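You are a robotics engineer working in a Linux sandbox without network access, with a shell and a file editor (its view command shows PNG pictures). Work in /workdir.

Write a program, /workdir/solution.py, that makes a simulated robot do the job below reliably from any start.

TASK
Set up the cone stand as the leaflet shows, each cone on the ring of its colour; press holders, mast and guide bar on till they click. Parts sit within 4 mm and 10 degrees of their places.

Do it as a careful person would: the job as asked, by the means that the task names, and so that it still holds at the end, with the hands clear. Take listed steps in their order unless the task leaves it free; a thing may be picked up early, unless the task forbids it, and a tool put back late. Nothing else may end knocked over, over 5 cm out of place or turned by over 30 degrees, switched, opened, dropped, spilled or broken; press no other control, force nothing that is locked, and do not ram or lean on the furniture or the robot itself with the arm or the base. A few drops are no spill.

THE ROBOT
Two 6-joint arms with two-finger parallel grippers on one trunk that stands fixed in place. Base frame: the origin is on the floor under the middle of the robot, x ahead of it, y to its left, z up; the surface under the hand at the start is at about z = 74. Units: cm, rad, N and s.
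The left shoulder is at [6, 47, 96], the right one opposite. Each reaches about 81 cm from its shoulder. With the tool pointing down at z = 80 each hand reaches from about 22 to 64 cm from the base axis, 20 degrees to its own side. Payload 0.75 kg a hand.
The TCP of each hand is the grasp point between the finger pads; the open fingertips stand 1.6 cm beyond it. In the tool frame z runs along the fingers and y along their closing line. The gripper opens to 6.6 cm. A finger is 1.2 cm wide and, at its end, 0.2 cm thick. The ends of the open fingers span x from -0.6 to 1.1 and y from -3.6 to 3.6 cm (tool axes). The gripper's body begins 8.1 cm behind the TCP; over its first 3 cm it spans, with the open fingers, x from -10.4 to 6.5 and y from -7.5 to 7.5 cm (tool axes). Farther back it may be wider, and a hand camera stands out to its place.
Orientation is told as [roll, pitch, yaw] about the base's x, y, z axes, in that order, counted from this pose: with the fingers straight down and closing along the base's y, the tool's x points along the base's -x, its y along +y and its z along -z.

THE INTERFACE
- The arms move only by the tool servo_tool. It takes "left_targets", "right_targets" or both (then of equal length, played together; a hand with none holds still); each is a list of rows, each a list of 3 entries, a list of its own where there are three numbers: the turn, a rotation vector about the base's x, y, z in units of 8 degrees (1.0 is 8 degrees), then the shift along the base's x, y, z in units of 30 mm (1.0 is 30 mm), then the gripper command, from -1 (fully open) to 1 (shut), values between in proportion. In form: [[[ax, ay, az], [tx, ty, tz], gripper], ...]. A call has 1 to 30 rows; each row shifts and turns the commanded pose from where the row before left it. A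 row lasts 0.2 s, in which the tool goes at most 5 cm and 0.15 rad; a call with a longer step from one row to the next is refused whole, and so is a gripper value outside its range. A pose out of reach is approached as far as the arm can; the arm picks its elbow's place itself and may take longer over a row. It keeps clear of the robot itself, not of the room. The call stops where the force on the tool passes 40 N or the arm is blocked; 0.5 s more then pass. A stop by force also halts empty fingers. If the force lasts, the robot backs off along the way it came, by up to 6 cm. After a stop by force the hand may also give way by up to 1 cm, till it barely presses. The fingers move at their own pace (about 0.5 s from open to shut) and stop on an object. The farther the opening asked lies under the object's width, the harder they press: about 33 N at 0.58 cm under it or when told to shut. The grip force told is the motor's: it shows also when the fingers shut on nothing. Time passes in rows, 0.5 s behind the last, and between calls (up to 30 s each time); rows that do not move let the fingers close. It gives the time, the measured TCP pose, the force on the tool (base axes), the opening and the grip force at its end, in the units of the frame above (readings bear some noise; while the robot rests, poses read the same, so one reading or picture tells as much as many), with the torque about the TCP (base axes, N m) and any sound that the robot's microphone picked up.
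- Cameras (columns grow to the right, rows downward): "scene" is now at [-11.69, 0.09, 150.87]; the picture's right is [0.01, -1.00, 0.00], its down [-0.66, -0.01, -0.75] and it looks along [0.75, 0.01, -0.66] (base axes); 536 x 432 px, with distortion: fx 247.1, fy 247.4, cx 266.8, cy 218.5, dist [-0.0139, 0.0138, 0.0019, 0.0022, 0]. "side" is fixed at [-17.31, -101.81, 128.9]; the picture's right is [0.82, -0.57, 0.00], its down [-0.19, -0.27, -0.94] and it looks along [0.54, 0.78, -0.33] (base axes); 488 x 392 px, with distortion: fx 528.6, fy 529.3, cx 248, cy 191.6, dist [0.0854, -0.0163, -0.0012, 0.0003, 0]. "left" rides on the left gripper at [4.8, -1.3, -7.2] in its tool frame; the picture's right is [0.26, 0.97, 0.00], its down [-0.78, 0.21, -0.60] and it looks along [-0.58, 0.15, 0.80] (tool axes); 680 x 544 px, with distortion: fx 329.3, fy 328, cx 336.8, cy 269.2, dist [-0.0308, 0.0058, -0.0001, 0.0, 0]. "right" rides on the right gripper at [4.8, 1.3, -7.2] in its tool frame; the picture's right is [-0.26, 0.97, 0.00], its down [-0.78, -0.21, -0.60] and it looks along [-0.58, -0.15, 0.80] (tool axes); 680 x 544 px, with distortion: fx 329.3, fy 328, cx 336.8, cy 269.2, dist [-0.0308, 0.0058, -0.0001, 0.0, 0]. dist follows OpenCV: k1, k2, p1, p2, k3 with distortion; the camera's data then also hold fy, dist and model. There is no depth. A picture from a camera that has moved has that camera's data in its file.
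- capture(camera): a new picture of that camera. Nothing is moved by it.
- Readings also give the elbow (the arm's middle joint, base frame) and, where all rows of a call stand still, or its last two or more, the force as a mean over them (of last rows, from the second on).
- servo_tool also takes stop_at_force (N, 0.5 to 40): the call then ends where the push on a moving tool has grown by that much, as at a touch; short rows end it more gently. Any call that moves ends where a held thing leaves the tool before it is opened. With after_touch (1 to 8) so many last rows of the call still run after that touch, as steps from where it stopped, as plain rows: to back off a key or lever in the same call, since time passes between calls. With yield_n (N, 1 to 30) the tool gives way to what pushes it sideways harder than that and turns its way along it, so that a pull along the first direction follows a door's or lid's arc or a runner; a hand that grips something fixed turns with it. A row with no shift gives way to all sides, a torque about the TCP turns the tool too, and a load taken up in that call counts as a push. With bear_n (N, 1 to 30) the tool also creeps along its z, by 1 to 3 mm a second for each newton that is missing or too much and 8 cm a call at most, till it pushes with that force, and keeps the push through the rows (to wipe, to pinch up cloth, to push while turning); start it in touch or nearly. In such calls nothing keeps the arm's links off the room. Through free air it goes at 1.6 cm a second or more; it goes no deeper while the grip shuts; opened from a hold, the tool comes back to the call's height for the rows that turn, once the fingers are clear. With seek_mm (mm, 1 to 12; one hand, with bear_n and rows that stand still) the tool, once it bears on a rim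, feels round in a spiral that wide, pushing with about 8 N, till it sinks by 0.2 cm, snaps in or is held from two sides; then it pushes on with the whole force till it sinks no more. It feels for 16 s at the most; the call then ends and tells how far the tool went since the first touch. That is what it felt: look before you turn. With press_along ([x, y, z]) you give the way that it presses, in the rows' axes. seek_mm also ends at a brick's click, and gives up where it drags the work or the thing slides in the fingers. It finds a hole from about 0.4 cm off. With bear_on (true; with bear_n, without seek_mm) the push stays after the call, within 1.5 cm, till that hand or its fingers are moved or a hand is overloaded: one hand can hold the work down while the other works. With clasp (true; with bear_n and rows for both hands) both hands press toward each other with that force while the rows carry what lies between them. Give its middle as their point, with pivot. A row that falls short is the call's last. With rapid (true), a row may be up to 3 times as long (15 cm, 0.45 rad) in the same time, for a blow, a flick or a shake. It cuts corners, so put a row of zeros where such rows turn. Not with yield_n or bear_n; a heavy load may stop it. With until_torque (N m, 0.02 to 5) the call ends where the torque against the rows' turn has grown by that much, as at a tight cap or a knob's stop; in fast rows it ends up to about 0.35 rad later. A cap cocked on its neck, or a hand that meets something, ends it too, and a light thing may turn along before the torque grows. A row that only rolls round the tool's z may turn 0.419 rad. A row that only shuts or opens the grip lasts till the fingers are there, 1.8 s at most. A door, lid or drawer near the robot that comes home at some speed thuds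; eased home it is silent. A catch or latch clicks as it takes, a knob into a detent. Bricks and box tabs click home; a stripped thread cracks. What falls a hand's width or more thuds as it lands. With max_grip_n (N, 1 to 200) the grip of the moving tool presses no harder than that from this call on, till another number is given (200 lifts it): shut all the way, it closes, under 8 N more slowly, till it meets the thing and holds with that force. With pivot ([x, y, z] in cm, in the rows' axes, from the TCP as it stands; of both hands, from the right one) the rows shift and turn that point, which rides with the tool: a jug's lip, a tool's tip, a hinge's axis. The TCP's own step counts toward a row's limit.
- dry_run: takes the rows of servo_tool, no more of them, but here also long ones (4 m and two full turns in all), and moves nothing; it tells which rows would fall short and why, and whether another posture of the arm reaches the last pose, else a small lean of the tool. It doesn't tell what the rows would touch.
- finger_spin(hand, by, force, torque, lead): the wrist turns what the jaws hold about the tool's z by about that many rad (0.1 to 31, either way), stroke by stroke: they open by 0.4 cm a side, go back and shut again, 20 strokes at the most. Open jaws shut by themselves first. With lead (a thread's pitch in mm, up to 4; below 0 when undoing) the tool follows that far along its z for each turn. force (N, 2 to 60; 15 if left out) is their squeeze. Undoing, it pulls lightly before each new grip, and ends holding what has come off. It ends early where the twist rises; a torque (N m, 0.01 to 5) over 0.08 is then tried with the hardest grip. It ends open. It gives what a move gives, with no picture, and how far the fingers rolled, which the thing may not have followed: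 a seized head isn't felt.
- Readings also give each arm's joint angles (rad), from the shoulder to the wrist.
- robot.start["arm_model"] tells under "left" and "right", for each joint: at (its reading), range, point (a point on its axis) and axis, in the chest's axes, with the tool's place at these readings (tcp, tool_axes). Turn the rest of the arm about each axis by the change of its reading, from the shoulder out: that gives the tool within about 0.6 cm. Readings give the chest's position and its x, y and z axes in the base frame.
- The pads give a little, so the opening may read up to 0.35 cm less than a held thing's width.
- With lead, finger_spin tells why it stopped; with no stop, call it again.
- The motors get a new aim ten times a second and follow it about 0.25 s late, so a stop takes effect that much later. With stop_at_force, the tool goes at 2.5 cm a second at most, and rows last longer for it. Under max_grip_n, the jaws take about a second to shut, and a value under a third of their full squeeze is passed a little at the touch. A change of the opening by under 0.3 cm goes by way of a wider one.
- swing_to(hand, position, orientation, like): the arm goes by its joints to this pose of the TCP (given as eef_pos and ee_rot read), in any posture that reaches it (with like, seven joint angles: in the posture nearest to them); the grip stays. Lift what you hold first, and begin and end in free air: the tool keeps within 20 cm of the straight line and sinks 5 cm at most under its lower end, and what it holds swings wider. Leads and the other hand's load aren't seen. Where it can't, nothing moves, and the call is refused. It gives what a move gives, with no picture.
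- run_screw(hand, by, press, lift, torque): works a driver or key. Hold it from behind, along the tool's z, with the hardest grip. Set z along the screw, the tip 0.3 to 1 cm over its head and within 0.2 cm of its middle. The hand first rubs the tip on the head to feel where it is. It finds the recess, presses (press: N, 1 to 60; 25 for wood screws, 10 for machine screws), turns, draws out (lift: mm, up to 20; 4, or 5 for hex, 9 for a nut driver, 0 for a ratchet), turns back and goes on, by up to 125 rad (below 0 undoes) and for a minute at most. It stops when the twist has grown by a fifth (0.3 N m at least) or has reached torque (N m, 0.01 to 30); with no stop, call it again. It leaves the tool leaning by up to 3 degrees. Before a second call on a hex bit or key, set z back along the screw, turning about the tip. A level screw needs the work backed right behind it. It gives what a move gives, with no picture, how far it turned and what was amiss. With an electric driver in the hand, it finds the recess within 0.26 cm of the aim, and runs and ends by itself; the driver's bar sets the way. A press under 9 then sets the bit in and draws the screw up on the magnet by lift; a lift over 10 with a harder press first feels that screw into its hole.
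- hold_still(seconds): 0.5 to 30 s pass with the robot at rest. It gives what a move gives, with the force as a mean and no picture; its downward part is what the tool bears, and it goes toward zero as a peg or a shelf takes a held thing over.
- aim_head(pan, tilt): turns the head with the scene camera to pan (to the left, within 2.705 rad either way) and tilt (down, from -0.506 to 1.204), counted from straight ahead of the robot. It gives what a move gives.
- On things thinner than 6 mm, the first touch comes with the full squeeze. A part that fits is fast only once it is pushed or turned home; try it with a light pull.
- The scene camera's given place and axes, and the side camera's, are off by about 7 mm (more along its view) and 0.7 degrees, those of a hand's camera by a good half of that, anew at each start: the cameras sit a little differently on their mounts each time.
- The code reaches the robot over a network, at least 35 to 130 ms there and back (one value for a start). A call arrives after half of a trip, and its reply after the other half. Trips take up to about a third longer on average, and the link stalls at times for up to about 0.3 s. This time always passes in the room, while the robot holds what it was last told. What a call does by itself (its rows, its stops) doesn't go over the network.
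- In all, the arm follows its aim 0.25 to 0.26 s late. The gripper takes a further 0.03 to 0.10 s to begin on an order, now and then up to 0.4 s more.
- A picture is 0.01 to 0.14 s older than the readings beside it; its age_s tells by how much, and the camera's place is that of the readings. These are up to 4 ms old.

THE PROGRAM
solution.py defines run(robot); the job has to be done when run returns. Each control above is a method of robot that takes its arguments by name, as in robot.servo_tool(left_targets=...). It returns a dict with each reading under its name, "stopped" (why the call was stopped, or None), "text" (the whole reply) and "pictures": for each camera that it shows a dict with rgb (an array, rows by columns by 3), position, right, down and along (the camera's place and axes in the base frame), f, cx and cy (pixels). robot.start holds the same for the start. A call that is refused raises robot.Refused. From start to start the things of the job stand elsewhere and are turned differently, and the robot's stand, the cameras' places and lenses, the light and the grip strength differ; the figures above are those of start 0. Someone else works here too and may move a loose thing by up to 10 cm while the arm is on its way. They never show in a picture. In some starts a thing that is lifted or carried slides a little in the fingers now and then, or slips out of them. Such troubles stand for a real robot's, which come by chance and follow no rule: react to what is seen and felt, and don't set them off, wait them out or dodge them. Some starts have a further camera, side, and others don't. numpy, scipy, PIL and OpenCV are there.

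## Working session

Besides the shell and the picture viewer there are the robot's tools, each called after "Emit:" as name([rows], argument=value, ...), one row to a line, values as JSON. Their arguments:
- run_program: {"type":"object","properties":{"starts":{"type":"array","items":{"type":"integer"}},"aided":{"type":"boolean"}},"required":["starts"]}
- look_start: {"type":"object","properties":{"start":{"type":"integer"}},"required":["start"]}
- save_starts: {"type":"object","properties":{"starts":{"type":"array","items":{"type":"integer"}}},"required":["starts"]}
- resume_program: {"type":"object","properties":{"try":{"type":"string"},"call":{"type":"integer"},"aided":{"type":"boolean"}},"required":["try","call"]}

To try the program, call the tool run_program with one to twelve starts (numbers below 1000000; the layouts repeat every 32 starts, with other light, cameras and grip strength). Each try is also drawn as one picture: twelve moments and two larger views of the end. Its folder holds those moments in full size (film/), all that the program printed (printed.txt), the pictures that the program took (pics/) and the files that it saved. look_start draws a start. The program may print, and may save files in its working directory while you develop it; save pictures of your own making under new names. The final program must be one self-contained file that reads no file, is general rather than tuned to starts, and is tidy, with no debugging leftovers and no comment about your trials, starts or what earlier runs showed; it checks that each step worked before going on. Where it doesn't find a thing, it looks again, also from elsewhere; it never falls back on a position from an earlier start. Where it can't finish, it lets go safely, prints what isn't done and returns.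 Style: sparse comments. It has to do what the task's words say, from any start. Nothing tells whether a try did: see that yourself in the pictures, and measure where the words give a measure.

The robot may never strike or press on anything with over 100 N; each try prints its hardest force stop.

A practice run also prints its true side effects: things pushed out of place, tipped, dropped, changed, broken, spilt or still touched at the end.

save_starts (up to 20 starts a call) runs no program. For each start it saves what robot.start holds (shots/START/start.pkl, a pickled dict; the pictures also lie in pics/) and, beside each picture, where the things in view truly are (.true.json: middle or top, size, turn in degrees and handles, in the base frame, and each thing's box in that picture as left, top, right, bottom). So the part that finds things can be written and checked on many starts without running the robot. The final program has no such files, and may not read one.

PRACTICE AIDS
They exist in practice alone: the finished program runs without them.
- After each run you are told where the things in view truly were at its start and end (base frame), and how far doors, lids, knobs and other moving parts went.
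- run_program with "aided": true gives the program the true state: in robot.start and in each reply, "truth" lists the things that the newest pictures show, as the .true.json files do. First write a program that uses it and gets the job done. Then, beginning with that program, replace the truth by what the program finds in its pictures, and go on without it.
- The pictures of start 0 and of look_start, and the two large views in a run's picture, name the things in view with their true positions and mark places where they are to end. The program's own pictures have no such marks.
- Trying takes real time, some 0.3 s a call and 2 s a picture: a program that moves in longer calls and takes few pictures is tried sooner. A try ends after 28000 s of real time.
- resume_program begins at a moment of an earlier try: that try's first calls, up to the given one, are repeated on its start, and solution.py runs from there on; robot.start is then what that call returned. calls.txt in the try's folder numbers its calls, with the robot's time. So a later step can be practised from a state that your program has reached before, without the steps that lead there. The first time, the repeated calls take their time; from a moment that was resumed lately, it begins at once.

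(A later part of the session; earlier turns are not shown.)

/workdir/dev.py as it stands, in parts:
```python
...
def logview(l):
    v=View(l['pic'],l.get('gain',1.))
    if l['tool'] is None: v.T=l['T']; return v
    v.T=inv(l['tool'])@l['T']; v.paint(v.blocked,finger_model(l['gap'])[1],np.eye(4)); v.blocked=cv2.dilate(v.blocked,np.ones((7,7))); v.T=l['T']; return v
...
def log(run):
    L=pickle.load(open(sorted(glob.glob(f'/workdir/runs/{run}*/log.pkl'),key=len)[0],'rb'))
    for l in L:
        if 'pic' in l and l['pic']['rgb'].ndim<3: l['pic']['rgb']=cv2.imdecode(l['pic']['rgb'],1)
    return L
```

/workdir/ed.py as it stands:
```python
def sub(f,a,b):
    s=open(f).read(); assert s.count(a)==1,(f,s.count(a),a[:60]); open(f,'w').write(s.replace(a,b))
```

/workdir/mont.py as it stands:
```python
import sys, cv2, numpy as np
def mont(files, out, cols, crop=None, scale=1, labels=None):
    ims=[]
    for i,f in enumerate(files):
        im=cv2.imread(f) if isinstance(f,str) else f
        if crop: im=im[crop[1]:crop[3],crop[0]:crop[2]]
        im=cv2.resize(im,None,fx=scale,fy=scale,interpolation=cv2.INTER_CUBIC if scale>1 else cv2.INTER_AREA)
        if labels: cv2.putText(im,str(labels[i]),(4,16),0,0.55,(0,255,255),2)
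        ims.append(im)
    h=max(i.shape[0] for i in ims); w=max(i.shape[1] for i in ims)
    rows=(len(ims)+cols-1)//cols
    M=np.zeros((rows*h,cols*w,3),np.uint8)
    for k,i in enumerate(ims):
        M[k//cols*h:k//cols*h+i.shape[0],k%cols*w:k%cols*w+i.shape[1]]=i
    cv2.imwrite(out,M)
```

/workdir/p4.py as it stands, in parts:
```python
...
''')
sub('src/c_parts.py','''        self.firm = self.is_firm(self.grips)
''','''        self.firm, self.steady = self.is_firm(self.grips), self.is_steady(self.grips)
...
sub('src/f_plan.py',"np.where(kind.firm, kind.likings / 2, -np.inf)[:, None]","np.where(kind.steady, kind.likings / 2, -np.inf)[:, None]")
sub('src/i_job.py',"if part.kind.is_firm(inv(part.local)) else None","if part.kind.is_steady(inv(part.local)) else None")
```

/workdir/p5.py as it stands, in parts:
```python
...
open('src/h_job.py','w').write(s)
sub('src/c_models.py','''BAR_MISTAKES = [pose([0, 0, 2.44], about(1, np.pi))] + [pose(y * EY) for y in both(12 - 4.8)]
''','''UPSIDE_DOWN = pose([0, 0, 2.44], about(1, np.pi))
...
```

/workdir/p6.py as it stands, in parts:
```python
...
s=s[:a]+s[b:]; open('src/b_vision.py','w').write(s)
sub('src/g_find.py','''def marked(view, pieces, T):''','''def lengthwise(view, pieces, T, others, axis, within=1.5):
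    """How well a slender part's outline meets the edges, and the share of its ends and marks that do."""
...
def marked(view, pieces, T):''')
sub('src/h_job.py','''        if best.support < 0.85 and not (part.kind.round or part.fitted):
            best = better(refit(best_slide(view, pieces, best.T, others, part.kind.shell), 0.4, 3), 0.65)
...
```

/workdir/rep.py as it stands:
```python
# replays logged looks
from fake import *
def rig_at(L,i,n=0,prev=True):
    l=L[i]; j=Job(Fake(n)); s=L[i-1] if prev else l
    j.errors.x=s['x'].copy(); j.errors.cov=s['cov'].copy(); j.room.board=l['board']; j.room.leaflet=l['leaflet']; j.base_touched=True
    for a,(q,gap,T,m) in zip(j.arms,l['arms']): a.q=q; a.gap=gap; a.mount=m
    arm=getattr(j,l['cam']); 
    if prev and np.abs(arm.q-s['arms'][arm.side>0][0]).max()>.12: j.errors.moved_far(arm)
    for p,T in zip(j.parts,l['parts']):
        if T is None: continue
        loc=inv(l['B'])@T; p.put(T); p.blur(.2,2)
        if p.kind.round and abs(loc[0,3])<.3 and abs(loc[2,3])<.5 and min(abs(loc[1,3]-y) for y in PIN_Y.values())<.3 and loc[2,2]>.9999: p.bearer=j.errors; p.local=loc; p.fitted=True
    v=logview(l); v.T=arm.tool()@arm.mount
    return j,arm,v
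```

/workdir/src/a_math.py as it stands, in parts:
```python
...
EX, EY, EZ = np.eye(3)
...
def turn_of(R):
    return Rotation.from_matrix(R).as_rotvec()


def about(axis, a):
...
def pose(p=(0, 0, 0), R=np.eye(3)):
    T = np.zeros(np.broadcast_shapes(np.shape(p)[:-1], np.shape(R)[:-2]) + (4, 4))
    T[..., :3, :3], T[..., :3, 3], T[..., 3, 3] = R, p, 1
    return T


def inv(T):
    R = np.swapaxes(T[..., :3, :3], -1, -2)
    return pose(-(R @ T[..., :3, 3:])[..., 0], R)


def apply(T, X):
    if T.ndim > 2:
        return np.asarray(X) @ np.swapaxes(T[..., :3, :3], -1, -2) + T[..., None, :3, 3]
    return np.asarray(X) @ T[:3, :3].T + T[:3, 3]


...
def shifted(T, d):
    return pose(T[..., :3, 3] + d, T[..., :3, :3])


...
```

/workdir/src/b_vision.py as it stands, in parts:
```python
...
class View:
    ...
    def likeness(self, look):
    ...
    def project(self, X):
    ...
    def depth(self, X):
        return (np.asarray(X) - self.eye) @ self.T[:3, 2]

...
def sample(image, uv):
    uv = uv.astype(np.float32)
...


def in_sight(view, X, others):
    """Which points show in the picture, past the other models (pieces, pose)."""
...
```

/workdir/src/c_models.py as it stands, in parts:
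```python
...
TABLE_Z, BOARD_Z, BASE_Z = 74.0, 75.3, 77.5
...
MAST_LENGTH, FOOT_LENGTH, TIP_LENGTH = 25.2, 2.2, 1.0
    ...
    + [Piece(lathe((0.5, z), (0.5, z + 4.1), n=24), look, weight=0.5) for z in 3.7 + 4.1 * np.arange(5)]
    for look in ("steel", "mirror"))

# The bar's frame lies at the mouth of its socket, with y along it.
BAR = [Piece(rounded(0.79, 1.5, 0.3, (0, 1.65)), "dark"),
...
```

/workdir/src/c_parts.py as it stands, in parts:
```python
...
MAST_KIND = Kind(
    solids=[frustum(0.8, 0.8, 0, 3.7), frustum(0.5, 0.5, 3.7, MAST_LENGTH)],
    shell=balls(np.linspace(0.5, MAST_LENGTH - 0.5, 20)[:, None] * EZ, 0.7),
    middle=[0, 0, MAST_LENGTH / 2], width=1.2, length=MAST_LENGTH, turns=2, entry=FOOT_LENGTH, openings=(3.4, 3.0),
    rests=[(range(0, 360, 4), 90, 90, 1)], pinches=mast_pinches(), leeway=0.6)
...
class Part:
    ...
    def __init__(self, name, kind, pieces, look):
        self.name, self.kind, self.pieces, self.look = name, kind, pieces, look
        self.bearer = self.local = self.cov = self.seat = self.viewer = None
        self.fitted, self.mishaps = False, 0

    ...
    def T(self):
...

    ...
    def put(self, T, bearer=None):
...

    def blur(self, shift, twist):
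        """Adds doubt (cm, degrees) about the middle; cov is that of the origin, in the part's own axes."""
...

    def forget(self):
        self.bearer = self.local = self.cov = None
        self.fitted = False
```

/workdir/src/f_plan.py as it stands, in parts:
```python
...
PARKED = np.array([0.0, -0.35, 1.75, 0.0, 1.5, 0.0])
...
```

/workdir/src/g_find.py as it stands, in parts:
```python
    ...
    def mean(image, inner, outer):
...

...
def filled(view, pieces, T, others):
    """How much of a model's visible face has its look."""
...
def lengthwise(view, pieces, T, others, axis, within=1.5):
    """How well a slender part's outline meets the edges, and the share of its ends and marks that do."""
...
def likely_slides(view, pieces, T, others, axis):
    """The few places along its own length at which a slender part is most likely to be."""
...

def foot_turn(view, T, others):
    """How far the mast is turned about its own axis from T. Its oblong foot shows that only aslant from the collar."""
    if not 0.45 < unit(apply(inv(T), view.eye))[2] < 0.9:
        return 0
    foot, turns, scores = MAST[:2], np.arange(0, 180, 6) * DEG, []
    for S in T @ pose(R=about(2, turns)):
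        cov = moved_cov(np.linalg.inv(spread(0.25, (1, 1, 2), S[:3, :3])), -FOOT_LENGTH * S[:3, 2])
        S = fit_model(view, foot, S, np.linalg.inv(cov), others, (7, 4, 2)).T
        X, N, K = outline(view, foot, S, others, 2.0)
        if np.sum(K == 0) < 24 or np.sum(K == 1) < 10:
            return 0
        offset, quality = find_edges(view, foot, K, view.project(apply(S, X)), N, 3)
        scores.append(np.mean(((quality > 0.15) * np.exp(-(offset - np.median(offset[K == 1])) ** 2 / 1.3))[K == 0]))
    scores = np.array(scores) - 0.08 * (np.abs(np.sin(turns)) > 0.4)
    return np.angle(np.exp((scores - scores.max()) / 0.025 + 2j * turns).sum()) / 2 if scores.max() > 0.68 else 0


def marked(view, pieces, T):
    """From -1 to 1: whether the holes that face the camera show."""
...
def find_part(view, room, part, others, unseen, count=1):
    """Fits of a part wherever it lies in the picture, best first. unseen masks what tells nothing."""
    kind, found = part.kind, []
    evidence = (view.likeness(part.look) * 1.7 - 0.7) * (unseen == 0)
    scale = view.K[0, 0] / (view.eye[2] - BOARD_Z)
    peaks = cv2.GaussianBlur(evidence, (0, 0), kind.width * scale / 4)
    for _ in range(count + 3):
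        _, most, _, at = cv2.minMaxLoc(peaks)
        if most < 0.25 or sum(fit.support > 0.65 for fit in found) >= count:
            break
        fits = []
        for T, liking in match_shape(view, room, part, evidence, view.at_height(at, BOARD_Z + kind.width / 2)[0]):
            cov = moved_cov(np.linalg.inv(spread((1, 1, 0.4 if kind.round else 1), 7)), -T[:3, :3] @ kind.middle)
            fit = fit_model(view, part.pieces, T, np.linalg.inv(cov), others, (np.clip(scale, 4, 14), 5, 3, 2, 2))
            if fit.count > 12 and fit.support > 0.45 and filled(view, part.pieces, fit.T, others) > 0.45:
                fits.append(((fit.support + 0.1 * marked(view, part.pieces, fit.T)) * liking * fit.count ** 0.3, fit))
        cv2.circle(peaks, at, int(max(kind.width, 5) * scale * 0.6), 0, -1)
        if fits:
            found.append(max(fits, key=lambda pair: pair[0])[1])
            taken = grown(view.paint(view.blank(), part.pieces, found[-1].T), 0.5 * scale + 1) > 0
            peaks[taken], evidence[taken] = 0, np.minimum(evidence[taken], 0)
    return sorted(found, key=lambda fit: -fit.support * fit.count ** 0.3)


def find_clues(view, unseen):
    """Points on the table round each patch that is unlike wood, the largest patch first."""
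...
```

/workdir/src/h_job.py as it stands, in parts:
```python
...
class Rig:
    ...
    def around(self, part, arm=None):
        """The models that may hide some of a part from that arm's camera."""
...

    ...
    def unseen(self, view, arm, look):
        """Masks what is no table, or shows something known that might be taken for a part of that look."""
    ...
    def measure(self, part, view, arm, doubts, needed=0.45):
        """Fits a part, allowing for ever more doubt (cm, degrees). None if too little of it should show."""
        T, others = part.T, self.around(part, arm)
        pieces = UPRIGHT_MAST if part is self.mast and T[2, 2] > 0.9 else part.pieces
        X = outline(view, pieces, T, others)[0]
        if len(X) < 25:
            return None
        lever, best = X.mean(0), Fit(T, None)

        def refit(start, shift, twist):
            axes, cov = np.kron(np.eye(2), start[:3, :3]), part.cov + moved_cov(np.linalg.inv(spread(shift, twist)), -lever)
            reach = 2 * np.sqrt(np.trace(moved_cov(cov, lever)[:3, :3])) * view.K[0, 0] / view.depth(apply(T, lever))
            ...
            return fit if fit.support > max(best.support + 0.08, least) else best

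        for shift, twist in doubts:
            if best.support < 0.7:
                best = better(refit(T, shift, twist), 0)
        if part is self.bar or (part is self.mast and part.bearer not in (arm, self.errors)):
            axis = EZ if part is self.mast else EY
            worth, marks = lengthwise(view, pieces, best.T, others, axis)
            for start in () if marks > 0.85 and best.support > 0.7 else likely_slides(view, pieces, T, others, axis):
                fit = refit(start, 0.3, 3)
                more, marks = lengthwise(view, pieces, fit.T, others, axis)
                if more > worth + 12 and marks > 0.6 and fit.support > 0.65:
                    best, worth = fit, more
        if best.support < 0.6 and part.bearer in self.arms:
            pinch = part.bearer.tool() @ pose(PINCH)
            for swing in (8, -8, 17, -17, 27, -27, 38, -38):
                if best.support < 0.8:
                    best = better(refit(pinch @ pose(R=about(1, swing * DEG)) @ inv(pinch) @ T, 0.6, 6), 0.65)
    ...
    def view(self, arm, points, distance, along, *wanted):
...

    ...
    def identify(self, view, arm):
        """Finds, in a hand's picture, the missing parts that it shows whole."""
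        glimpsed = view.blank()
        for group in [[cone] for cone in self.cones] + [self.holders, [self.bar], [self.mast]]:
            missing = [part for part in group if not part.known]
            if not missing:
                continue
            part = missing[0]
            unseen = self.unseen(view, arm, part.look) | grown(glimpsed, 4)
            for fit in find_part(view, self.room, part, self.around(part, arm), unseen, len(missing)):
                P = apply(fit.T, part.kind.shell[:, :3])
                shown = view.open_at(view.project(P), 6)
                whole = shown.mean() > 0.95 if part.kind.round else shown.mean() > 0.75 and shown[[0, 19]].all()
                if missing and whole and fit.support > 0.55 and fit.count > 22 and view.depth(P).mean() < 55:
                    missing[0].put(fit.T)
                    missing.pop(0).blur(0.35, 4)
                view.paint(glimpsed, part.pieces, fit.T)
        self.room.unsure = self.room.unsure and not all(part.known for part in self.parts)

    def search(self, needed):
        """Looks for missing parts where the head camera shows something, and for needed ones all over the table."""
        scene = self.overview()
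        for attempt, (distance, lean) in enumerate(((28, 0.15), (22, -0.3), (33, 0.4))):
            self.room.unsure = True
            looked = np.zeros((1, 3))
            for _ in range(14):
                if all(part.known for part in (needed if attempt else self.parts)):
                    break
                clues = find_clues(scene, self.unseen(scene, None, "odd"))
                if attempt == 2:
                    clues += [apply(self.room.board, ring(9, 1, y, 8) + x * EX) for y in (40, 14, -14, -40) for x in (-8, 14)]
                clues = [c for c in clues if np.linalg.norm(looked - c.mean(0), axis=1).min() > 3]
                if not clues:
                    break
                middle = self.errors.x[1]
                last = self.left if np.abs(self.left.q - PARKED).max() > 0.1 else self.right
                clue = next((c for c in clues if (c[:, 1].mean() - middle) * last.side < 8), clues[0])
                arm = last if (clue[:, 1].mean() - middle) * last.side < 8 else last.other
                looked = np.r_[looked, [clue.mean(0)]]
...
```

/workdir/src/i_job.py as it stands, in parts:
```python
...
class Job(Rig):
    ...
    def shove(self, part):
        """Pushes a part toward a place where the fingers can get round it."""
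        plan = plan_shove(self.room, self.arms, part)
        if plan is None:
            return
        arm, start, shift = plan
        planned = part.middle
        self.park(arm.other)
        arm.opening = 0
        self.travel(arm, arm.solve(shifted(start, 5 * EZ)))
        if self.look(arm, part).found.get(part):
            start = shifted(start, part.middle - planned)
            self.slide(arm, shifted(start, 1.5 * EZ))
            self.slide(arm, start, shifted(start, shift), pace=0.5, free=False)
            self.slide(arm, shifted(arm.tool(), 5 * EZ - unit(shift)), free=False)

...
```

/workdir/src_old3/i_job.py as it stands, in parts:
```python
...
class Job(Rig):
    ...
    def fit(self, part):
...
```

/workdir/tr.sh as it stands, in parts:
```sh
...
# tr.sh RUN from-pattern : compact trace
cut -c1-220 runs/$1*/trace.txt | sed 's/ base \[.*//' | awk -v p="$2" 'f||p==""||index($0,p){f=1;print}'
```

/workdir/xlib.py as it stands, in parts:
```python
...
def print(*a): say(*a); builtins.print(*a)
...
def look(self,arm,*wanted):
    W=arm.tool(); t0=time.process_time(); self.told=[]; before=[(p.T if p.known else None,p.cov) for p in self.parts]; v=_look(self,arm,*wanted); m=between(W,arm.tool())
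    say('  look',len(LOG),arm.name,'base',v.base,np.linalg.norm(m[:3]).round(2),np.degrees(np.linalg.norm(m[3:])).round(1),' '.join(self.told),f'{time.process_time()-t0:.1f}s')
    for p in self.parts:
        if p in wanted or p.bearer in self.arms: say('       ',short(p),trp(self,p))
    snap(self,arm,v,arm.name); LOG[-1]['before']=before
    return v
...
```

View /workdir/v/a.png

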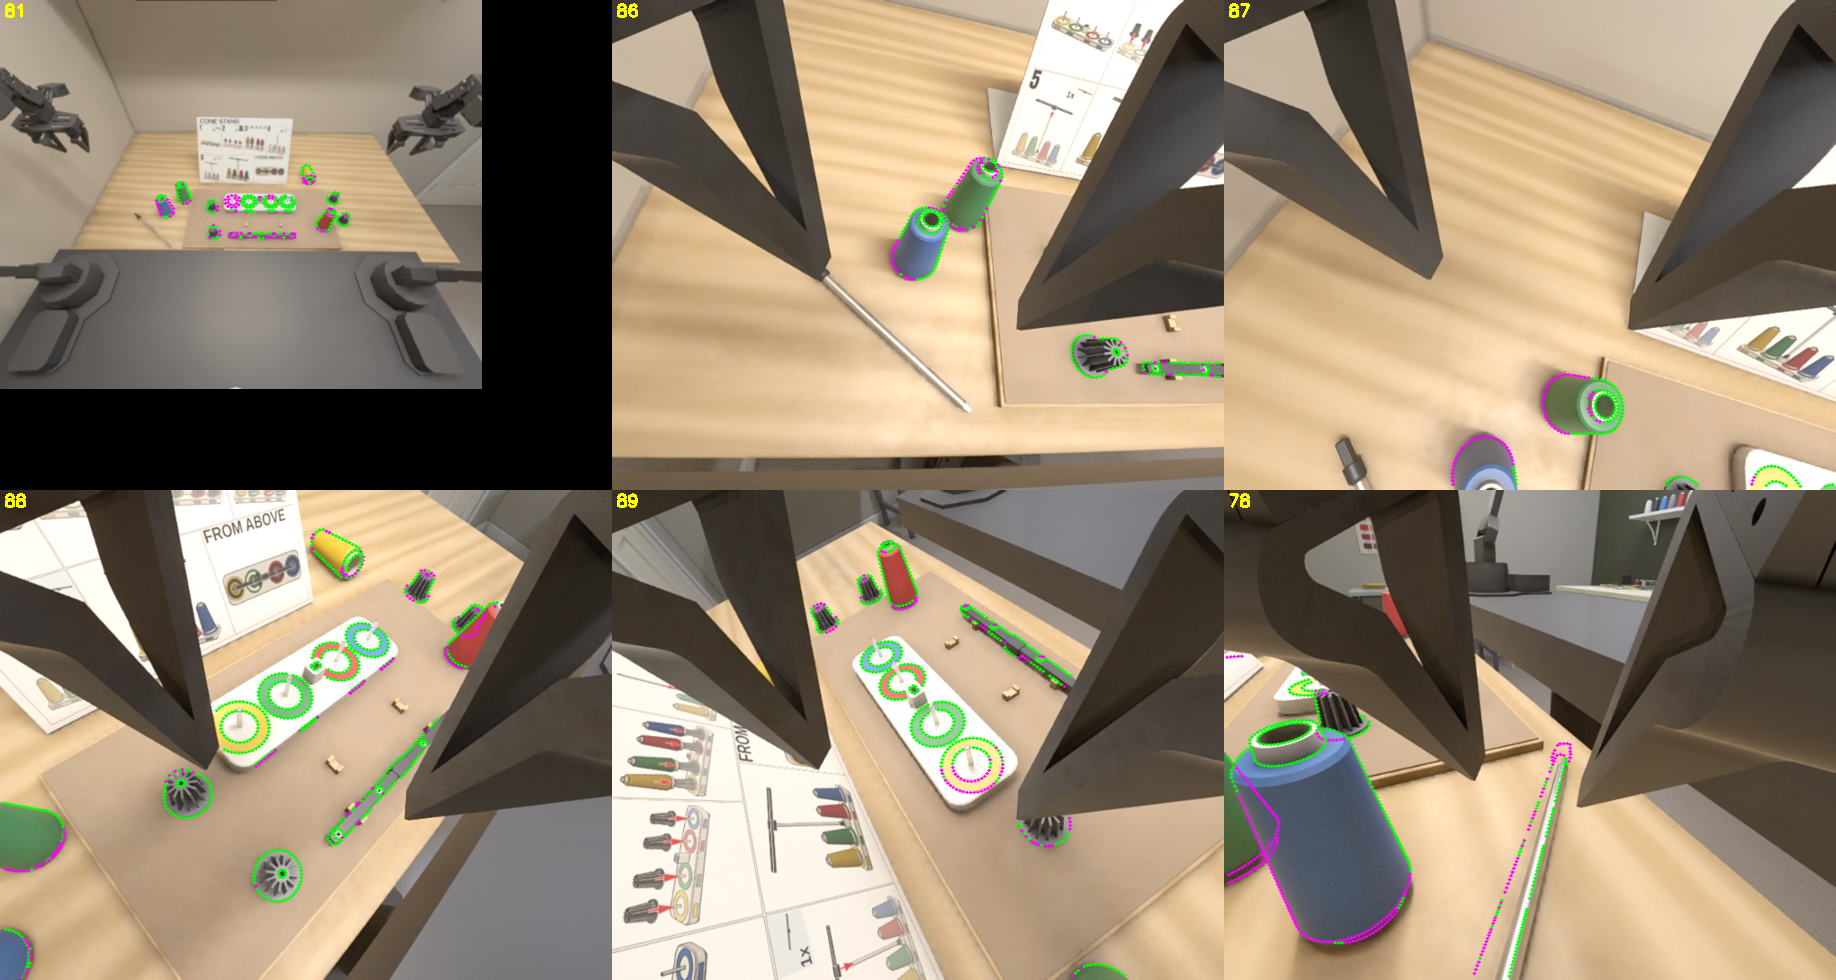

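```bash
cd /workdir && cat > e1.py <<'E'
from ed import sub
sub('src/c_models.py','''    for look in ("steel", "mirror"))
''','''    for look in ("steel", "mirror"))
END_FOR_END = pose(MAST_LENGTH * EZ, about(1, np.pi))
''')
sub('src/g_find.py','''def foot_turn(view''','''def foot_shown(view, T, others):
    """Above 0 if the mast's dark foot shows at the end where T has it, below 0 if it must be at the other."""
    votes = 0
    for sign, S in ((1, T), (-1, T @ END_FOR_END)):
        X = apply(S, np.r_[1.4:3.1:0.4, 5:7.1:0.5][:, None] * EZ)
        if view.depth(X).min() > 3 and in_sight(view, X, others).all():
            end, tube = np.median(sample(view.likeness("level"), view.project(X).reshape(2, -1, 2)), 1)
            votes += sign * np.clip(tube - end - 0.35, -0.4, 0.4)
    return votes


def foot_turn(view''')
sub('src/g_find.py','''            if fit.count > 12 and fit.support > 0.45 and filled(view, part.pieces, fit.T, others) > 0.45:
                fits.append(((fit.support + 0.1 * marked(view, part.pieces, fit.T)) * liking * fit.count ** 0.3, fit))
''','''            full = filled(view, part.pieces, fit.T, others) if fit.count > 12 and fit.support > 0.45 else 0
            if full > 0.45:
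                liking *= 0.5 if kind is MAST_KIND and foot_shown(view, fit.T, others) < 0 else 1
                fits.append(((fit.support + 0.1 * marked(view, part.pieces, fit.T)) * liking * fit.count ** 0.3, fit))
''')
sub('src/g_find.py','''            full = filled(view, part.pieces, fit.T, others) if fit.count > 12 and fit.support > 0.45 else 0
            if full > 0.45:
''','''            if fit.count > 12 and fit.support > 0.45 and filled(view, part.pieces, fit.T, others) > 0.45:
''')
sub('src/h_job.py','part is self.mast and T[2, 2] > 0.9 else','part is self.mast and abs(T[2, 2]) > 0.9 else')
sub('src/h_job.py','''            for start in () if marks > 0.85 and best.support > 0.7 else likely_slides(view, pieces, T, others, axis):
''','''            starts = [] if marks > 0.85 and best.support > 0.7 else likely_slides(view, pieces, T, others, axis)
            if part is self.mast and foot_shown(view, best.T, others) < 0:
                starts += likely_slides(view, pieces, best.T @ END_FOR_END, others, axis)
            for start in starts:
''')
# hints
sub('src/c_parts.py','self.bearer = self.local = self.cov = self.seat = self.viewer = None','self.bearer = self.local = self.cov = self.seat = self.viewer = self.hint = None')
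sub('src/c_parts.py','''    def forget(self):
''','''    def suspect(self, T):
        """Notes the place under that pose as one to look at while the part is missing."""
        self.hint = apply(T, self.kind.shell[:, :3]) * [1, 1, 0] + (BOARD_Z + 1) * EZ

    def forget(self):
        if self.known:
            self.suspect(self.T)
''')
sub('src/h_job.py','''                if missing and whole and fit.support > 0.55 and fit.count > 22 and view.depth(P).mean() < 55:
                    missing[0].put(fit.T)
                    missing.pop(0).blur(0.35, 4)
''','''                if missing and fit.support > 0.55 and fit.count > 22:
                    missing[0].suspect(fit.T)
                    if whole and view.depth(P).mean() < 55:
                        missing[0].put(fit.T)
                        missing.pop(0).blur(0.35, 4)
''')
sub('src/h_job.py','''                clues = find_clues(scene, self.unseen(scene, None, "odd"))
''','''                clues = find_clues(scene, self.unseen(scene, None, "odd"))
                clues += [part.hint for part in self.parts if not part.known and part.hint is not None]
''')
sub('src/h_job.py','"""Looks for missing parts where the head camera shows something, and for needed ones all over the table."""','"""Looks for missing parts where the head camera or a hint points, and for needed ones all over the table."""')
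sub('src/i_job.py','start = shifted(start, part.middle - planned)','start = shifted(start, (part.middle - planned) * [1, 1, 0])')
E
python3 e1.py; cat > dbg.py <<'E'
from rep import *
import dev
L=log('029_start1')
for i in (21,24,86,87):
    j,arm,v=rig_at(L,i,0,False); j.mast.forget(); j.mast.hint=None
    j.identify(v,arm); print(i,[t['centre'] for t in L[i]['truth'] if 'mast' in t['name']], j.mast.known and (j.mast.middle,j.mast.T[:3,2]), j.mast.hint is not None and j.mast.hint[[0,-1]].ravel())
for i in (22,25,26,29,32,33,36,38,46):
    j,arm,v=rig_at(L,i,0,False); m=j.mast; T=L[i]['before'][8][0]; m.put(T,None if i<27 else j.right if i==29 else j.left); m.cov=L[i]['before'][8][1]; t0=time.process_time()
    r=j.measure(m,v,arm,[(.3,2),(.9,10)]); print(i,r,[(t['centre'],t['tilt']) for t in L[i]['truth'] if 'mast' in t['name']],T[:3,2],m.known and (m.middle,m.T[:3,2]),round(foot_shown(v,T,j.around(m,arm)),2),f'{time.process_time()-t0:.1f}')
l=L[81]; j,arm,_=rig_at(L,82,0,False); v=logview(l); j.head_error=v.T@inv(v.read)
for a in j.arms: a.q=PARKED
j.mast.forget(); un=j.unseen(v,None,'odd'); odd=((v.likeness('odd')>.5)&(un==0)).astype(np.uint8); odd=cv2.morphologyEx(odd,cv2.MORPH_CLOSE,np.ones((3,3))); print(cv2.connectedComponentsWithStats(odd)[2][1:])
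E
python3 dbg.py 2>&1 | tail -30 | cut -c1-220
```

```text
21 [[37.6, -9.8, 76.0]] (array([37.79, -9.41, 76.08]), array([-0.  , -1.  , -0.03])) [ 37.81   2.69  76.3   37.76 -21.5   76.3 ]
24 [[35.1, -9.5, 76.0]] (array([35.26, -9.32, 75.45]), array([-0.1 , -0.99, -0.04])) [ 36.42   2.72  76.3   34.1  -21.35  76.3 ]
86 [[30.0, 34.6, 74.7]] False [37.41 44.7  76.3  22.58 25.58 76.3 ]
87 [[30.0, 34.6, 74.7]] False False
22 True [([37.6, -9.8, 76.0], 91)] [-0.01 -1.   -0.01] (array([38.17, -8.77, 76.63]), array([-0.01, -1.  , -0.02])) 0 1.3
25 False [([35.1, -9.5, 76.0], 91)] [ 0.1   0.99 -0.02] (array([35.27, -8.04, 76.  ]), array([ 0.1 ,  0.99, -0.02])) -0.37 2.2
26 False [([35.1, -9.5, 76.0], 91)] [ 0.12  0.99 -0.01] (array([35.5 , -8.12, 76.04]), array([ 0.12,  0.99, -0.01])) -0.4 1.9
29 True [([31.7, 4.8, 91.3], 89)] [ 0.99  0.11 -0.01] (array([32.29,  5.06, 91.29]), array([ 0.99,  0.11, -0.01])) -0.4 3.4
32 True [([43.1, -9.4, 95.0], 179)] [-0.02 -0.    1.  ] (array([43.27, -9.08, 96.96]), array([ 0.01, -0.  , -1.  ])) -0.4 2.5
33 False [([43.1, -9.4, 95.0], 179)] [-0.02 -0.    1.  ] (array([43.36, -9.08, 94.97]), array([-0.02, -0.  ,  1.  ])) -0.4 4.7
36 True [([42.9, -9.6, 94.6], 180)] [-0.01  0.    1.  ] (array([43.09, -9.31, 95.6 ]), array([-0.01, -0.01, -1.  ])) -0.4 3.0
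38 False [([43.1, -9.6, 93.7], 180)] [-0.  0.  1.] (array([43.45, -9.19, 93.61]), array([-0.,  0.,  1.])) -0.4 5.3
46 False [([43.1, -9.8, 93.8], 178)] [ 0.01 -0.    1.  ] (array([43.5 , -9.47, 93.82]), array([ 0.01, -0.  ,  1.  ])) -0.4 3.9
[[152 240   4   3   7]]
```

```bash
cd /workdir && cat > dbg.py <<'E'
from rep import *
import dev
L=log('029_start1'); sm=dev.search_model
def spy(view,pieces,T,prior,others,reach):
    f=sm(view,pieces,T,prior,others,reach); print('    ',apply(T,[0,0,12.6]),'flip' if T[:3,2]@T0[:3,2]<0 else '    ',apply(f.T,[0,0,12.6]),round(f.support,2),f.count,np.round(lengthwise(view,pieces,f.T,others,EZ),2),round(foot_shown(view,f.T,others),2),round(float(filled(view,pieces,f.T,others)),2)); return f
dev.search_model=spy
for i in (25,29,32,33,38):
    j,arm,v=rig_at(L,i,0,False); m=j.mast; T0=T=L[i]['before'][8][0]; m.put(T,None if i<27 else j.right if i==29 else j.left); m.cov=L[i]['before'][8][1]; t0=time.process_time()
    print(i,[(t['centre'],t['tilt']) for t in L[i]['truth'] if 'mast' in t['name']]); r=j.measure(m,v,arm,[(.3,2),(.9,10)])
E
python3 dbg.py 2>&1 | tail -60 | cut -c1-220
python3 - <<'F'
import pickle,numpy as np
R=pickle.load(open('v/r1.pkl','rb'))+pickle.load(open('v/r2.pkl','rb'))
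print([(r[0],r[1],np.round(r[4:],2)) for r in R if r[7]>.2 or r[4]<.45])
F
```

```text
25 [([35.1, -9.5, 76.0], 91)]
     [35.27 -8.04 76.  ]      [35.49 -8.14 76.04] 0.87 161 [61. nan] -0.4 0.5
     [ 34.93 -11.27  76.05]      [ 35.12 -11.28  76.08] 0.91 144 [60.5   0.33] -0.08 0.5
     [35.16 -9.04 76.02]      [35.38 -9.12 76.04] 0.87 154 [58.    0.25] -0.4 0.5
     [ 34.78 -12.77  76.08]      [ 34.94 -12.87  76.09] 0.97 138 [73.5   0.77] 0.02 0.5
     [35.38 -9.13 76.05] flip [35.38 -9.24 76.01] 0.84 174 [104.     0.74] 0.4 1.0
     [ 35.23 -10.37  76.06] flip [35.22 -9.88 76.27] 0.79 168 [100.5    0.72] 0.4 1.0
     [35.55 -7.64 76.03] flip [35.5  -7.77 76.13] 0.6 159 [45.5   0.36] 0.4 0.45
29 [([31.7, 4.8, 91.3], 89)]
     [33.02  5.14 91.26]      [32.92  5.12 91.28] 0.75 118 [32.    0.31] -0.4 0.5
     [32.27  5.06 91.27]      [32.29  5.06 91.29] 0.79 119 [48.5   0.71] -0.4 0.5
     [39.48  5.83 91.19]      [39.45  5.86 91.24] 0.64 137 [29.    0.62] 0.36 0.5
     [34.26  5.27 91.25]      [34.2   5.26 91.27] 0.73 122 [42.    0.69] -0.29 0.5
     [31.92  5.02 91.29] flip [31.89  5.09 91.35] 0.71 119 [57.    0.67] 0.4 0.99
     [30.68  4.89 91.31] flip [31.88  5.05 91.32] 0.64 112 [38.    0.55] 0.4 0.98
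     [34.41  5.28 91.27] flip [34.06  5.32 91.36] 0.5 107 [3.   0.32] 0.4 0.19
32 [([43.1, -9.4, 95.0], 179)]
     [43.34 -9.06 94.97]      [43.25 -9.11 94.68] 0.54 97 [-3.    0.18] -0.4 0.0
     [43.34 -9.06 94.97]      [43.16 -9.2  94.46] 0.57 104 [8.   0.23] -0.4 0.0
     [43.48 -9.06 87.73]      [43.42 -9.04 87.73] 0.87 117 [49.5  nan] 0 0.5
     [43.36 -9.06 94.22]      [43.33 -9.04 94.42] 0.57 103 [8.   0.23] -0.4 0.0
     [43.45 -9.06 88.98]      [43.42 -9.02 89.01] 0.83 116 [48. nan] 0 0.5
     [43.34 -9.06 94.97] flip [43.15 -9.19 94.79] 0.91 117 [49. nan] 0.4 0.5
     [43.3  -9.07 96.97] flip [43.27 -9.08 96.96] 0.97 108 [60.5   0.92] 0.4 0.5
     [43.44 -9.06 89.47] flip [43.42 -9.02 89.48] 0.87 116 [49. nan] 0 0.5
33 [([43.1, -9.4, 95.0], 179)]
     [43.36 -9.08 94.97]      [43.28 -9.11 94.76] 0.59 120 [12.   0.2] -0.4 0.0
     [43.36 -9.08 94.97]      [43.36 -9.05 94.71] 0.59 119 [12.   0.2] -0.4 0.0
     [43.32 -9.08 96.97]      [43.26 -9.1  96.7 ] 0.6 103 [5.   0.25] -0.4 0.09
     [43.47 -9.08 88.97]      [43.43 -9.04 89.  ] 0.87 138 [55.5  nan] 0 0.5
     [43.5  -9.08 87.47]      [43.45 -9.04 87.48] 0.92 140 [63.5  nan] 0 0.5
     [43.33 -9.08 96.47] flip [43.31 -9.07 96.48] 0.95 125 [65.5  nan] 0.4 0.5
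     [43.35 -9.08 95.22] flip [43.17 -9.21 95.02] 0.95 140 [66.5  nan] 0.4 0.5
     [43.45 -9.08 90.22] flip [43.42 -9.04 90.22] 0.89 135 [61. nan] 0 0.5
     [42.82 -8.93 95.02]      [43.17 -9.2  94.92] 0.6 120 [17.5   0.26] -0.4 0.0
     [43.9  -9.24 95.  ]      [43.34 -9.05 95.09] 0.6 113 [3.5  0.16] -0.4 0.0
     [42.22 -8.76 95.16]      [43.08 -9.92 94.65] 0.4 87 [-13.     0.33] -0.4 0.0
     [44.5  -9.4  95.13]      [43.26 -8.09 94.77] 0.43 68 [-7.5   0.39] 0.13 0.15
     [41.6  -8.59 95.44]      [42.3  -8.73 96.  ] 0.4 32 [-35.5    0.32] 0 0.01
     [45.13 -9.58 95.39]      [45.04 -9.43 95.17] 0.31 37 [-33.5    0.08] 0 0.5
     [40.97 -8.41 95.86]      [40.97 -8.41 95.86] 0.0 0 [ 0. nan] 0 0.5
     [45.77 -9.76 95.8 ]      [45.39 -9.31 95.42] 0.33 33 [-27.  nan] 0 0.5
38 [([43.1, -9.6, 93.7], 180)]
     [43.45 -9.19 93.61]      [43.42 -9.19 93.57] 0.56 121 [9.5  0.16] -0.4 0.02
     [43.45 -9.19 93.61]      [43.39 -9.21 92.82] 0.57 130 [19.5  0.2] -0.4 0.19
     [43.45 -9.2  89.11]      [43.31 -9.24 88.84] 0.89 137 [65. nan] 0 0.5
     [43.46 -9.2  87.11]      [43.39 -9.15 87.14] 0.95 141 [67. nan] 0 0.5
     [43.46 -9.21 85.61]      [43.38 -9.16 85.64] 0.96 140 [66. nan] 0 0.5
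     [43.45 -9.19 93.61] flip [43.48 -9.14 93.65] 0.95 140 [72.5  nan] 0.4 0.5
     [43.45 -9.19 91.11] flip [43.44 -9.15 91.11] 0.95 139 [66. nan] 0 0.5
     [43.45 -9.19 92.36] flip [43.45 -9.15 92.36] 0.95 138 [66.5  nan] 0.4 0.5
     [42.91 -9.03 93.67]      [43.38 -9.23 93.77] 0.54 119 [2.   0.11] -0.4 0.01
     [43.99 -9.34 93.63]      [43.45 -9.16 93.66] 0.58 117 [3.5  0.14] -0.4 0.01
     [42.32 -8.86 93.83]      [43.54 -9.86 94.2 ] 0.35 74 [-36.     0.27] -0.4 0.0
     [44.59 -9.52 93.75]      [43.26 -8.27 94.01] 0.43 62 [-8.5   0.41] -0.15 0.12
     [41.7  -8.68 94.11]      [43.54 -9.71 93.76] 0.46 96 [-12.5    0.38] -0.4 0.01
     [45.22 -9.7  93.99]      [44.51 -9.35 93.27] 0.3 45 [-39.     0.31] 0 0.11
     [41.09 -8.5  94.55]      [41.09 -8.5  94.55] 0.0 0 [ 0. nan] 0 0.5
     [45.86 -9.88 94.38]      [45.55 -9.52 93.98] 0.35 36 [-16.  nan] 0 0.5
[('027_start44', 52, array([0.41, 4.87, 0.8 ,  nan,  nan,  nan])), ('027_start48', 39, array([0.26, 5.43, 0.18,  nan,  nan,  nan])), ('027_start50', 60, array([ nan,  nan,  nan, 0.24, 5.22, 0.01])), ('029_start0', 38, array([ nan,  nan,  nan, 2.1 , 3.12, 1.  ])), ('028_start78', 30, array([0.43, 4.86, 0.85,  nan,  nan,  nan]))]
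```

```bash
cd /workdir && cat > e1.py <<'E'
from ed import sub
sub('src/h_job.py','starts += likely_slides(view, pieces, best.T @ END_FOR_END, others, axis)','starts = likely_slides(view, pieces, best.T @ END_FOR_END, others, axis) + starts')
E
python3 e1.py; cat > dbg.py <<'E'
from rep import *
L=log('029_start1')
for i in (25,26,29,32,33,36):
    j,arm,v=rig_at(L,i,0,False); m=j.mast; T=L[i]['before'][8][0]; m.put(T,None if i<27 else j.right if i==29 else j.left); m.cov=L[i]['before'][8][1]; t0=time.process_time()
    r=j.measure(m,v,arm,[(.3,2),(.9,10)]); print(i,r,[(t['centre'],t['tilt']) for t in L[i]['truth'] if 'mast' in t['name']],T[:3,2],m.known and (m.middle,m.T[:3,2]),f'{time.process_time()-t0:.1f}')
E
python3 dbg.py 2>&1 | tail | cut -c1-200
for s in 15 20; do n=$(grep -n "^laid" runs/029_start$s/trace.txt | cut -d: -f1); echo == $s; sed -n "$((n-6)),\$p" runs/029_start$s/trace.txt | sed 's/ base \[.*//; s/ hol[+-][0-9.]*//g; s/ gui[+-][0-9.]*//g' | grep -v "^  look.*base [TN][a-z]* [0-9. ]*\(yel\|gre\|blu\|red\)" | cut -c1-140 | head -62; done
```

```text
25 False [([35.1, -9.5, 76.0], 91)] [ 0.1   0.99 -0.02] (array([35.27, -8.04, 76.  ]), array([ 0.1 ,  0.99, -0.02])) 2.9
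26 False [([35.1, -9.5, 76.0], 91)] [ 0.12  0.99 -0.01] (array([35.5 , -8.12, 76.04]), array([ 0.12,  0.99, -0.01])) 3.1
29 True [([31.7, 4.8, 91.3], 89)] [ 0.99  0.11 -0.01] (array([31.89,  5.09, 91.35]), array([-0.99, -0.12, -0.  ])) 4.1
32 True [([43.1, -9.4, 95.0], 179)] [-0.02 -0.    1.  ] (array([43.27, -9.08, 96.96]), array([ 0.01, -0.  , -1.  ])) 2.2
33 False [([43.1, -9.4, 95.0], 179)] [-0.02 -0.    1.  ] (array([43.36, -9.08, 94.97]), array([-0.02, -0.  ,  1.  ])) 3.8
36 True [([42.9, -9.6, 94.6], 180)] [-0.01  0.    1.  ] (array([43.09, -9.31, 95.6 ]), array([-0.01, -0.01, -1.  ])) 2.7
== 15
[39 t99 r120] shove the mast
  look 13 left base True 0.03 0.2 mas+1.00 1.6s
        mas true [45.6, 0.5, 76.0] tilt 91/90 err [ 0.42  0.67 -0.24]
    slide left: F [-2.0, 2.7, 0.1] gap 0.0
    slide left: F [-2.7, 3.8, -0.2] gap 0.0
    slide left: F [-1.3, 2.1, -1.7] gap 0.0
laid
[45 t121 r143] search 
  look 14 scene
  look 15 right base True 0.01 0.0 0.4s
      new mas true [45.4, 4.4, 76.0] tilt 91/88 err [0.22 0.73 0.08]
    choose_grip the mast: 1.00 left pinch [-0.13  0.48 16.5 ] z [ 0.26 -0.97 -0.  ] toolz [ 0.24 -0.04 -0.97]
[52 t142 r164] take left the mast
        mas true [45.4, 4.4, 76.0] tilt 91/90 err [ 0.29  0.76 -0.01]
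    slide left: F [2.4, -3.6, -0.9] gap 3.39
    slide left: F [5.4, -6.7, 1.9] gap 3.39
    slide left: F [0.0, -0.1, -1.6] gap 0.89
        mas true [45.1, 4.5, 80.1] tilt 91/91 err [ 0.33  0.79 -0.01]
[59 t159 r183] insert left the mast
  look 18 left base None 0.0 0.0 mas+0.95 0.2s
        mas true [52.8, 0.5, 94.6] tilt 1/1 err [ 0.49  0.68 -0.09]
  look 19 right base True 0.07 0.1 mas+0.97 0.9s
        mas true [52.8, 0.5, 94.6] tilt 1/1 err [ 0.54  0.73 -0.04]
  look 20 right base True 0.04 0.2 mas+0.84 0.5s
        mas true [52.8, 0.5, 94.6] tilt 1/1 err [0.44 0.63 0.08]
Trouble: the mast has turned in the hand
  look 21 left base None 0.0 0.0 mas+0.95 0.1s
        mas true [52.8, 0.5, 94.6] tilt 1/1 err [0.43 0.63 0.08]
[67 t178 r214] hand_over left the mast
        mas true [33.6, 5.7, 91.2] tilt 31/31 err [ 0.33  0.46 -0.01]
[70 t189 r229] take right the mast
  look 23 right base True 0.04 0.2 mas+0.93 0.7s
        mas true [33.6, 5.7, 91.4] tilt 31/31 err [ 0.3   0.51 -0.11]
    slide right: F [0.0, -0.3, -0.2] gap 3.36
    slide right: F [-1.2, -1.6, -1.3] gap 3.36
    slide left: F [2.3, -1.6, -0.8] gap 3.37
        mas true [33.6, 5.7, 91.4] tilt 31/31 err [ 0.28  0.48 -0.14]
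[79 t210 r259] insert right the mast
  look 25 right base True 0.02 0.0 mas+0.98 0.4s
        mas true [53.0, 0.5, 94.5] tilt 1/0 err [ 0.35  0.6  -0.16]
  look 26 left base True 0.06 0.2 mas+0.94 0.7s
        mas true [53.0, 0.5, 94.6] tilt 1/0 err [ 0.35  0.56 -0.11]
  look 27 left base True 0.01 0.0 mas+0.98 0.7s
        mas true [53.0, 0.5, 94.6] tilt 1/0 err [ 0.37  0.56 -0.09]
    slide right: F [-0.9, -2.8, -0.2] gap 0.87 off [ 0.03 -0.04  3.35] true [53.0, 0.6, 93.8] tilt 1/0 err [ 0.36  0.48 -0.15]
  look 28 left base True 0.01 0.0 mas+0.96 0.6s
        mas true [53.0, 0.6, 93.8] tilt 1/0 err [ 0.41  0.48 -0.17]
    push 4: F [0.0, -0.2, 2.8] moved [-0.15 -0.22 -1.07]
    lower right the mast: F [0.0, -0.2, 2.8] gap 0.87 off [-0.24 -0.33  0.79] true [53.0, 0.3, 91.2] tilt 1/2 err [ 0.44  0.57 -0.11]
  look 29 left base True 0.0 0.0 mas+0.95 0.5s
        mas true [53.0, 0.3, 91.2] tilt 1/1 err [ 0.4   0.48 -0.16]
    slide right: F [0.8, -0.5, -0.6] gap 0.87 off [ 0.07 -0.21  0.27] true [53.0, 0.4, 90.7] tilt 0/0 err [ 0.38  0.5  -0.13]
    >> heard snap stopped None
    push 4: F [1.7, -0.2, 6.4] moved [-0.06 -0.08 -0.45]
    press right the mast left: F [1.7, -0.2, 6.4] gap 0.87 off [-0.05 -0.19 -0.19] true [52.9, 0.4, 90.3] tilt 1/1 err [ 0.42  0.4  -0.19]
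    slide right: F [0.8, 0.6, -0.1] gap 2.97
    choose_grip the guide bar: -9.88 right pinch [0.  0.  2.1] z [ 0.  0. -1.] toolz [-0.02 -0.04 -1.  ]
[98 t251 r320] take right the guide bar
  look 30 right base None 0.0 0.0 0.5s
        gui true [31.4, -1.4, 74.9] tilt 4/4 err [0.36 0.44 0.06]
    slide right: F [-1.4, -2.0, 0.1] gap 3.59
    slide right: F [0.8, 1.7, -0.6] gap 3.55
== 20
[41 t99 r115] shove the mast
        mas true [40.6, 0.6, 76.0] tilt 91/90 err [-0.1   0.49 -0.09]
    slide left: F [0.7, -0.8, 0.2] gap 0.01
    slide left: F [0.7, -1.7, -0.4] gap 0.01
    slide left: F [-0.4, 1.0, -1.1] gap 0.01
laid
[47 t121 r139] search 
  look 14 scene
  look 16 left base True 0.03 0.0 1.7s
      new mas true [42.6, 0.6, 76.0] tilt 91/92 err [-18.71 -31.47  -1.33]
    choose_grip the mast: -0.30 right pinch [-0.13  0.48  9.  ] z [ 0.26 -0.97 -0.  ] toolz [-0.26 -0.03 -0.96]
[55 t147 r169] take right the mast
        mas unknown
[57 t151 r175] search 
  look 18 scene
  look 20 left base True 0.03 0.1 0.3s
      new mas true [42.6, 0.6, 76.0] tilt 91/89 err [0.06 0.32 0.22]
[78 t216 r252] shove the mast
  look 27 left base True 0.08 0.1 mas+0.94 1.3s
        mas true [42.6, 0.6, 76.0] tilt 91/90 err [0.17 0.33 0.33]
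    slide left: F [-1.3, 0.9, -0.1] gap 0.01
    slide left: F [1.4, -1.5, 1.4] gap 0.01
    slide left: F [-0.5, 0.8, -1.5] gap 0.01
Trouble: no grip on the mast
[85 t247 r289] search 
  look 28 scene
      new mas true [41.0, 0.7, 76.0] tilt 91/90 err [-0.08  0.48  0.01]
    choose_grip the mast: 0.09 right pinch [-0.13  0.48 14.  ] z [ 0.21 -0.79 -0.57] toolz [ 0.29  0.54 -0.79]
[90 t260 r303] take right the mast
  look 30 right base True 0.06 0.2 mas+0.91 0.9s
        mas true [41.0, 0.7, 76.0] tilt 91/91 err [-0.04  0.44 -0.09]
    slide right: F [0.7, 1.2, -0.2] gap 3.41
    slide right: F [-0.9, -0.7, 1.3] gap 3.41
    slide right: F [1.1, 0.3, -1.8] gap 0.83
  look 31 right base True 0.07 0.1 mas+0.62 2.8s
        mas true [41.1, 0.4, 79.8] tilt 91/90 err [-0.04  0.42  0.14]
[99 t280 r334] insert right the mast
        mas true [48.0, 0.7, 94.4] tilt 1/1 err [-0.06  0.37 -0.1 ]
  look 33 left base True 0.02 0.0 mas+0.98 1.9s
        mas true [48.0, 0.7, 94.4] tilt 1/1 err [ 0.14  0.4  -0.16]
        mas true [48.0, 0.7, 94.4] tilt 2/1 err [-0.09  0.43  0.03]
Trouble: the mast has turned in the hand
        mas true [48.0, 0.7, 94.4] tilt 2/1 err [-0.12  0.43  0.04]
[107 t308 r377] hand_over right the mast
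        mas true [27.8, -11.8, 92.1] tilt 68/67 err [0.15 0.41 0.06]
[110 t322 r395] take left the mast
        mas true [27.8, -11.8, 92.1] tilt 68/67 err [-0.03  0.42 -0.05]
    slide left: F [-0.4, -0.1, 0.0] gap 3.35
    slide left: F [3.4, -3.6, 0.1] gap 3.35
    slide right: F [-0.1, 0.1, 0.0] gap 3.39
        mas true [27.8, -11.8, 92.1] tilt 67/67 err [ 0.02  0.39 -0.01]
[118 t337 r418] insert left the mast
  look 39 left base None 0.0 0.0 mas+0.95 0.3s
        mas true [48.1, 0.3, 93.7] tilt 1/1 err [-0.09  0.56  0.08]
        mas true [48.1, 0.3, 93.9] tilt 1/0 err [-0.01  0.51 -0.01]
        mas true [48.1, 0.3, 94.0] tilt 1/1 err [-0.02  0.43  0.08]
    slide left: F [-3.7, 1.8, -0.6] gap 0.89 off [-0.02  0.12  3.11] true [47.9, 0.6, 93.3] tilt 0/0 err [0.02 0.43 0.11]
        mas true [47.9, 0.6, 93.3] tilt 0/0 err [0.03 0.44 0.08]
    lower left the mast: F [5.1, -2.3, -0.7] gap 0.9 off [-0.13  0.16  1.  ] true [48.2, 0.4, 91.3] tilt 1/2 err [-0.13  0.53 -0.01]
        mas true [48.2, 0.4, 91.3] tilt 1/1 err [-0.09  0.49  0.02]
    slide left: F [1.0, -1.2, -0.8] gap 0.87 off [-0.03 -0.01  0.32] true [47.9, 0.6, 90.5] tilt 1/0 err [-0.04  0.44  0.12]
    >> heard snap stopped None
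```

```bash
cd /workdir && cat > dbg.py <<'E'
from rep import *
for run,pick,seen in (('029_start15',(16,17),20),('029_start20',(30,31),34),('029_start0',(35,36),42)):
    L=log(run)
    for i in range(pick[0],seen+1):
        T=L[i]['parts'][8]; b=L[i]['before'][8][0]
        print(run,i,'x axis',T[:3,0],'twist',np.degrees(turn_of(b[:3,:3].T@T[:3,:3])).round(0),[(t['tilt'],t['yaw']) for t in L[i]['truth'] if 'mast' in t['name']])
E
python3 dbg.py 2>&1 | tail -30 | cut -c1-200; grep -l "mast slipped" runs/02[4578]*/trace.txt
```

```text
029_start15 16 x axis [ 1.   -0.03 -0.03] twist [ 1.  1. -0.] [(91, 178.0)]
029_start15 17 x axis [ 1.   -0.02 -0.03] twist [ 1.  0. -0.] [(91, 179.0)]
029_start15 18 x axis [ 1.    0.01 -0.01] twist [ 0.  0. -0.] [(1, 155.0)]
029_start15 19 x axis [ 0.39  0.92 -0.01] twist [-0.  0. 67.] [(1, 155.0)]
029_start15 20 x axis [ 0.38  0.93 -0.01] twist [0. 0. 1.] [(1, 155.0)]
029_start20 30 x axis [ 0.99 -0.11  0.02] twist [1. 0. 0.] [(91, 174.0)]
029_start20 31 x axis [ 1.   -0.08  0.02] twist [-1.  1.  0.] [(91, 175.0)]
029_start20 32 x axis [-1.   -0.06  0.02] twist [ 0. -1.  2.] [(1, -34.0)]
029_start20 33 x axis [-0.55 -0.83  0.02] twist [ 1.  0. 53.] [(1, -34.0)]
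029_start20 34 x axis [-0.55 -0.84  0.02] twist [0. 0. 0.] [(2, -34.0)]
029_start0 35 x axis [ 1.    0.05 -0.02] twist [ 1. -0. -0.] [(91, 3.0)]
029_start0 36 x axis [ 1.    0.04 -0.03] twist [-0. -0.  0.] [(90, 2.0)]
029_start0 37 x axis [-0.95  0.31  0.01] twist [-0. -0.  0.] [(10, 177.0)]
029_start0 38 x axis [-0.95  0.31 -0.02] twist [-1.  2. -1.] [(10, 177.0)]
029_start0 39 x axis [-0.95  0.32 -0.03] twist [ 3.  0. -0.] [(8, 175.0)]
029_start0 40 x axis [-1.    0.    0.02] twist [-1. -1. -0.] [(4, -166.0)]
029_start0 41 x axis [-0.24  0.97  0.07] twist [ -1.  -2. -76.] [(4, -166.0)]
029_start0 42 x axis [-0.24  0.97  0.07] twist [-0. -0. -0.] [(4, -166.0)]
runs/025_start24/trace.txt
runs/028_start64/trace.txt
runs/028_start78/trace.txt
```

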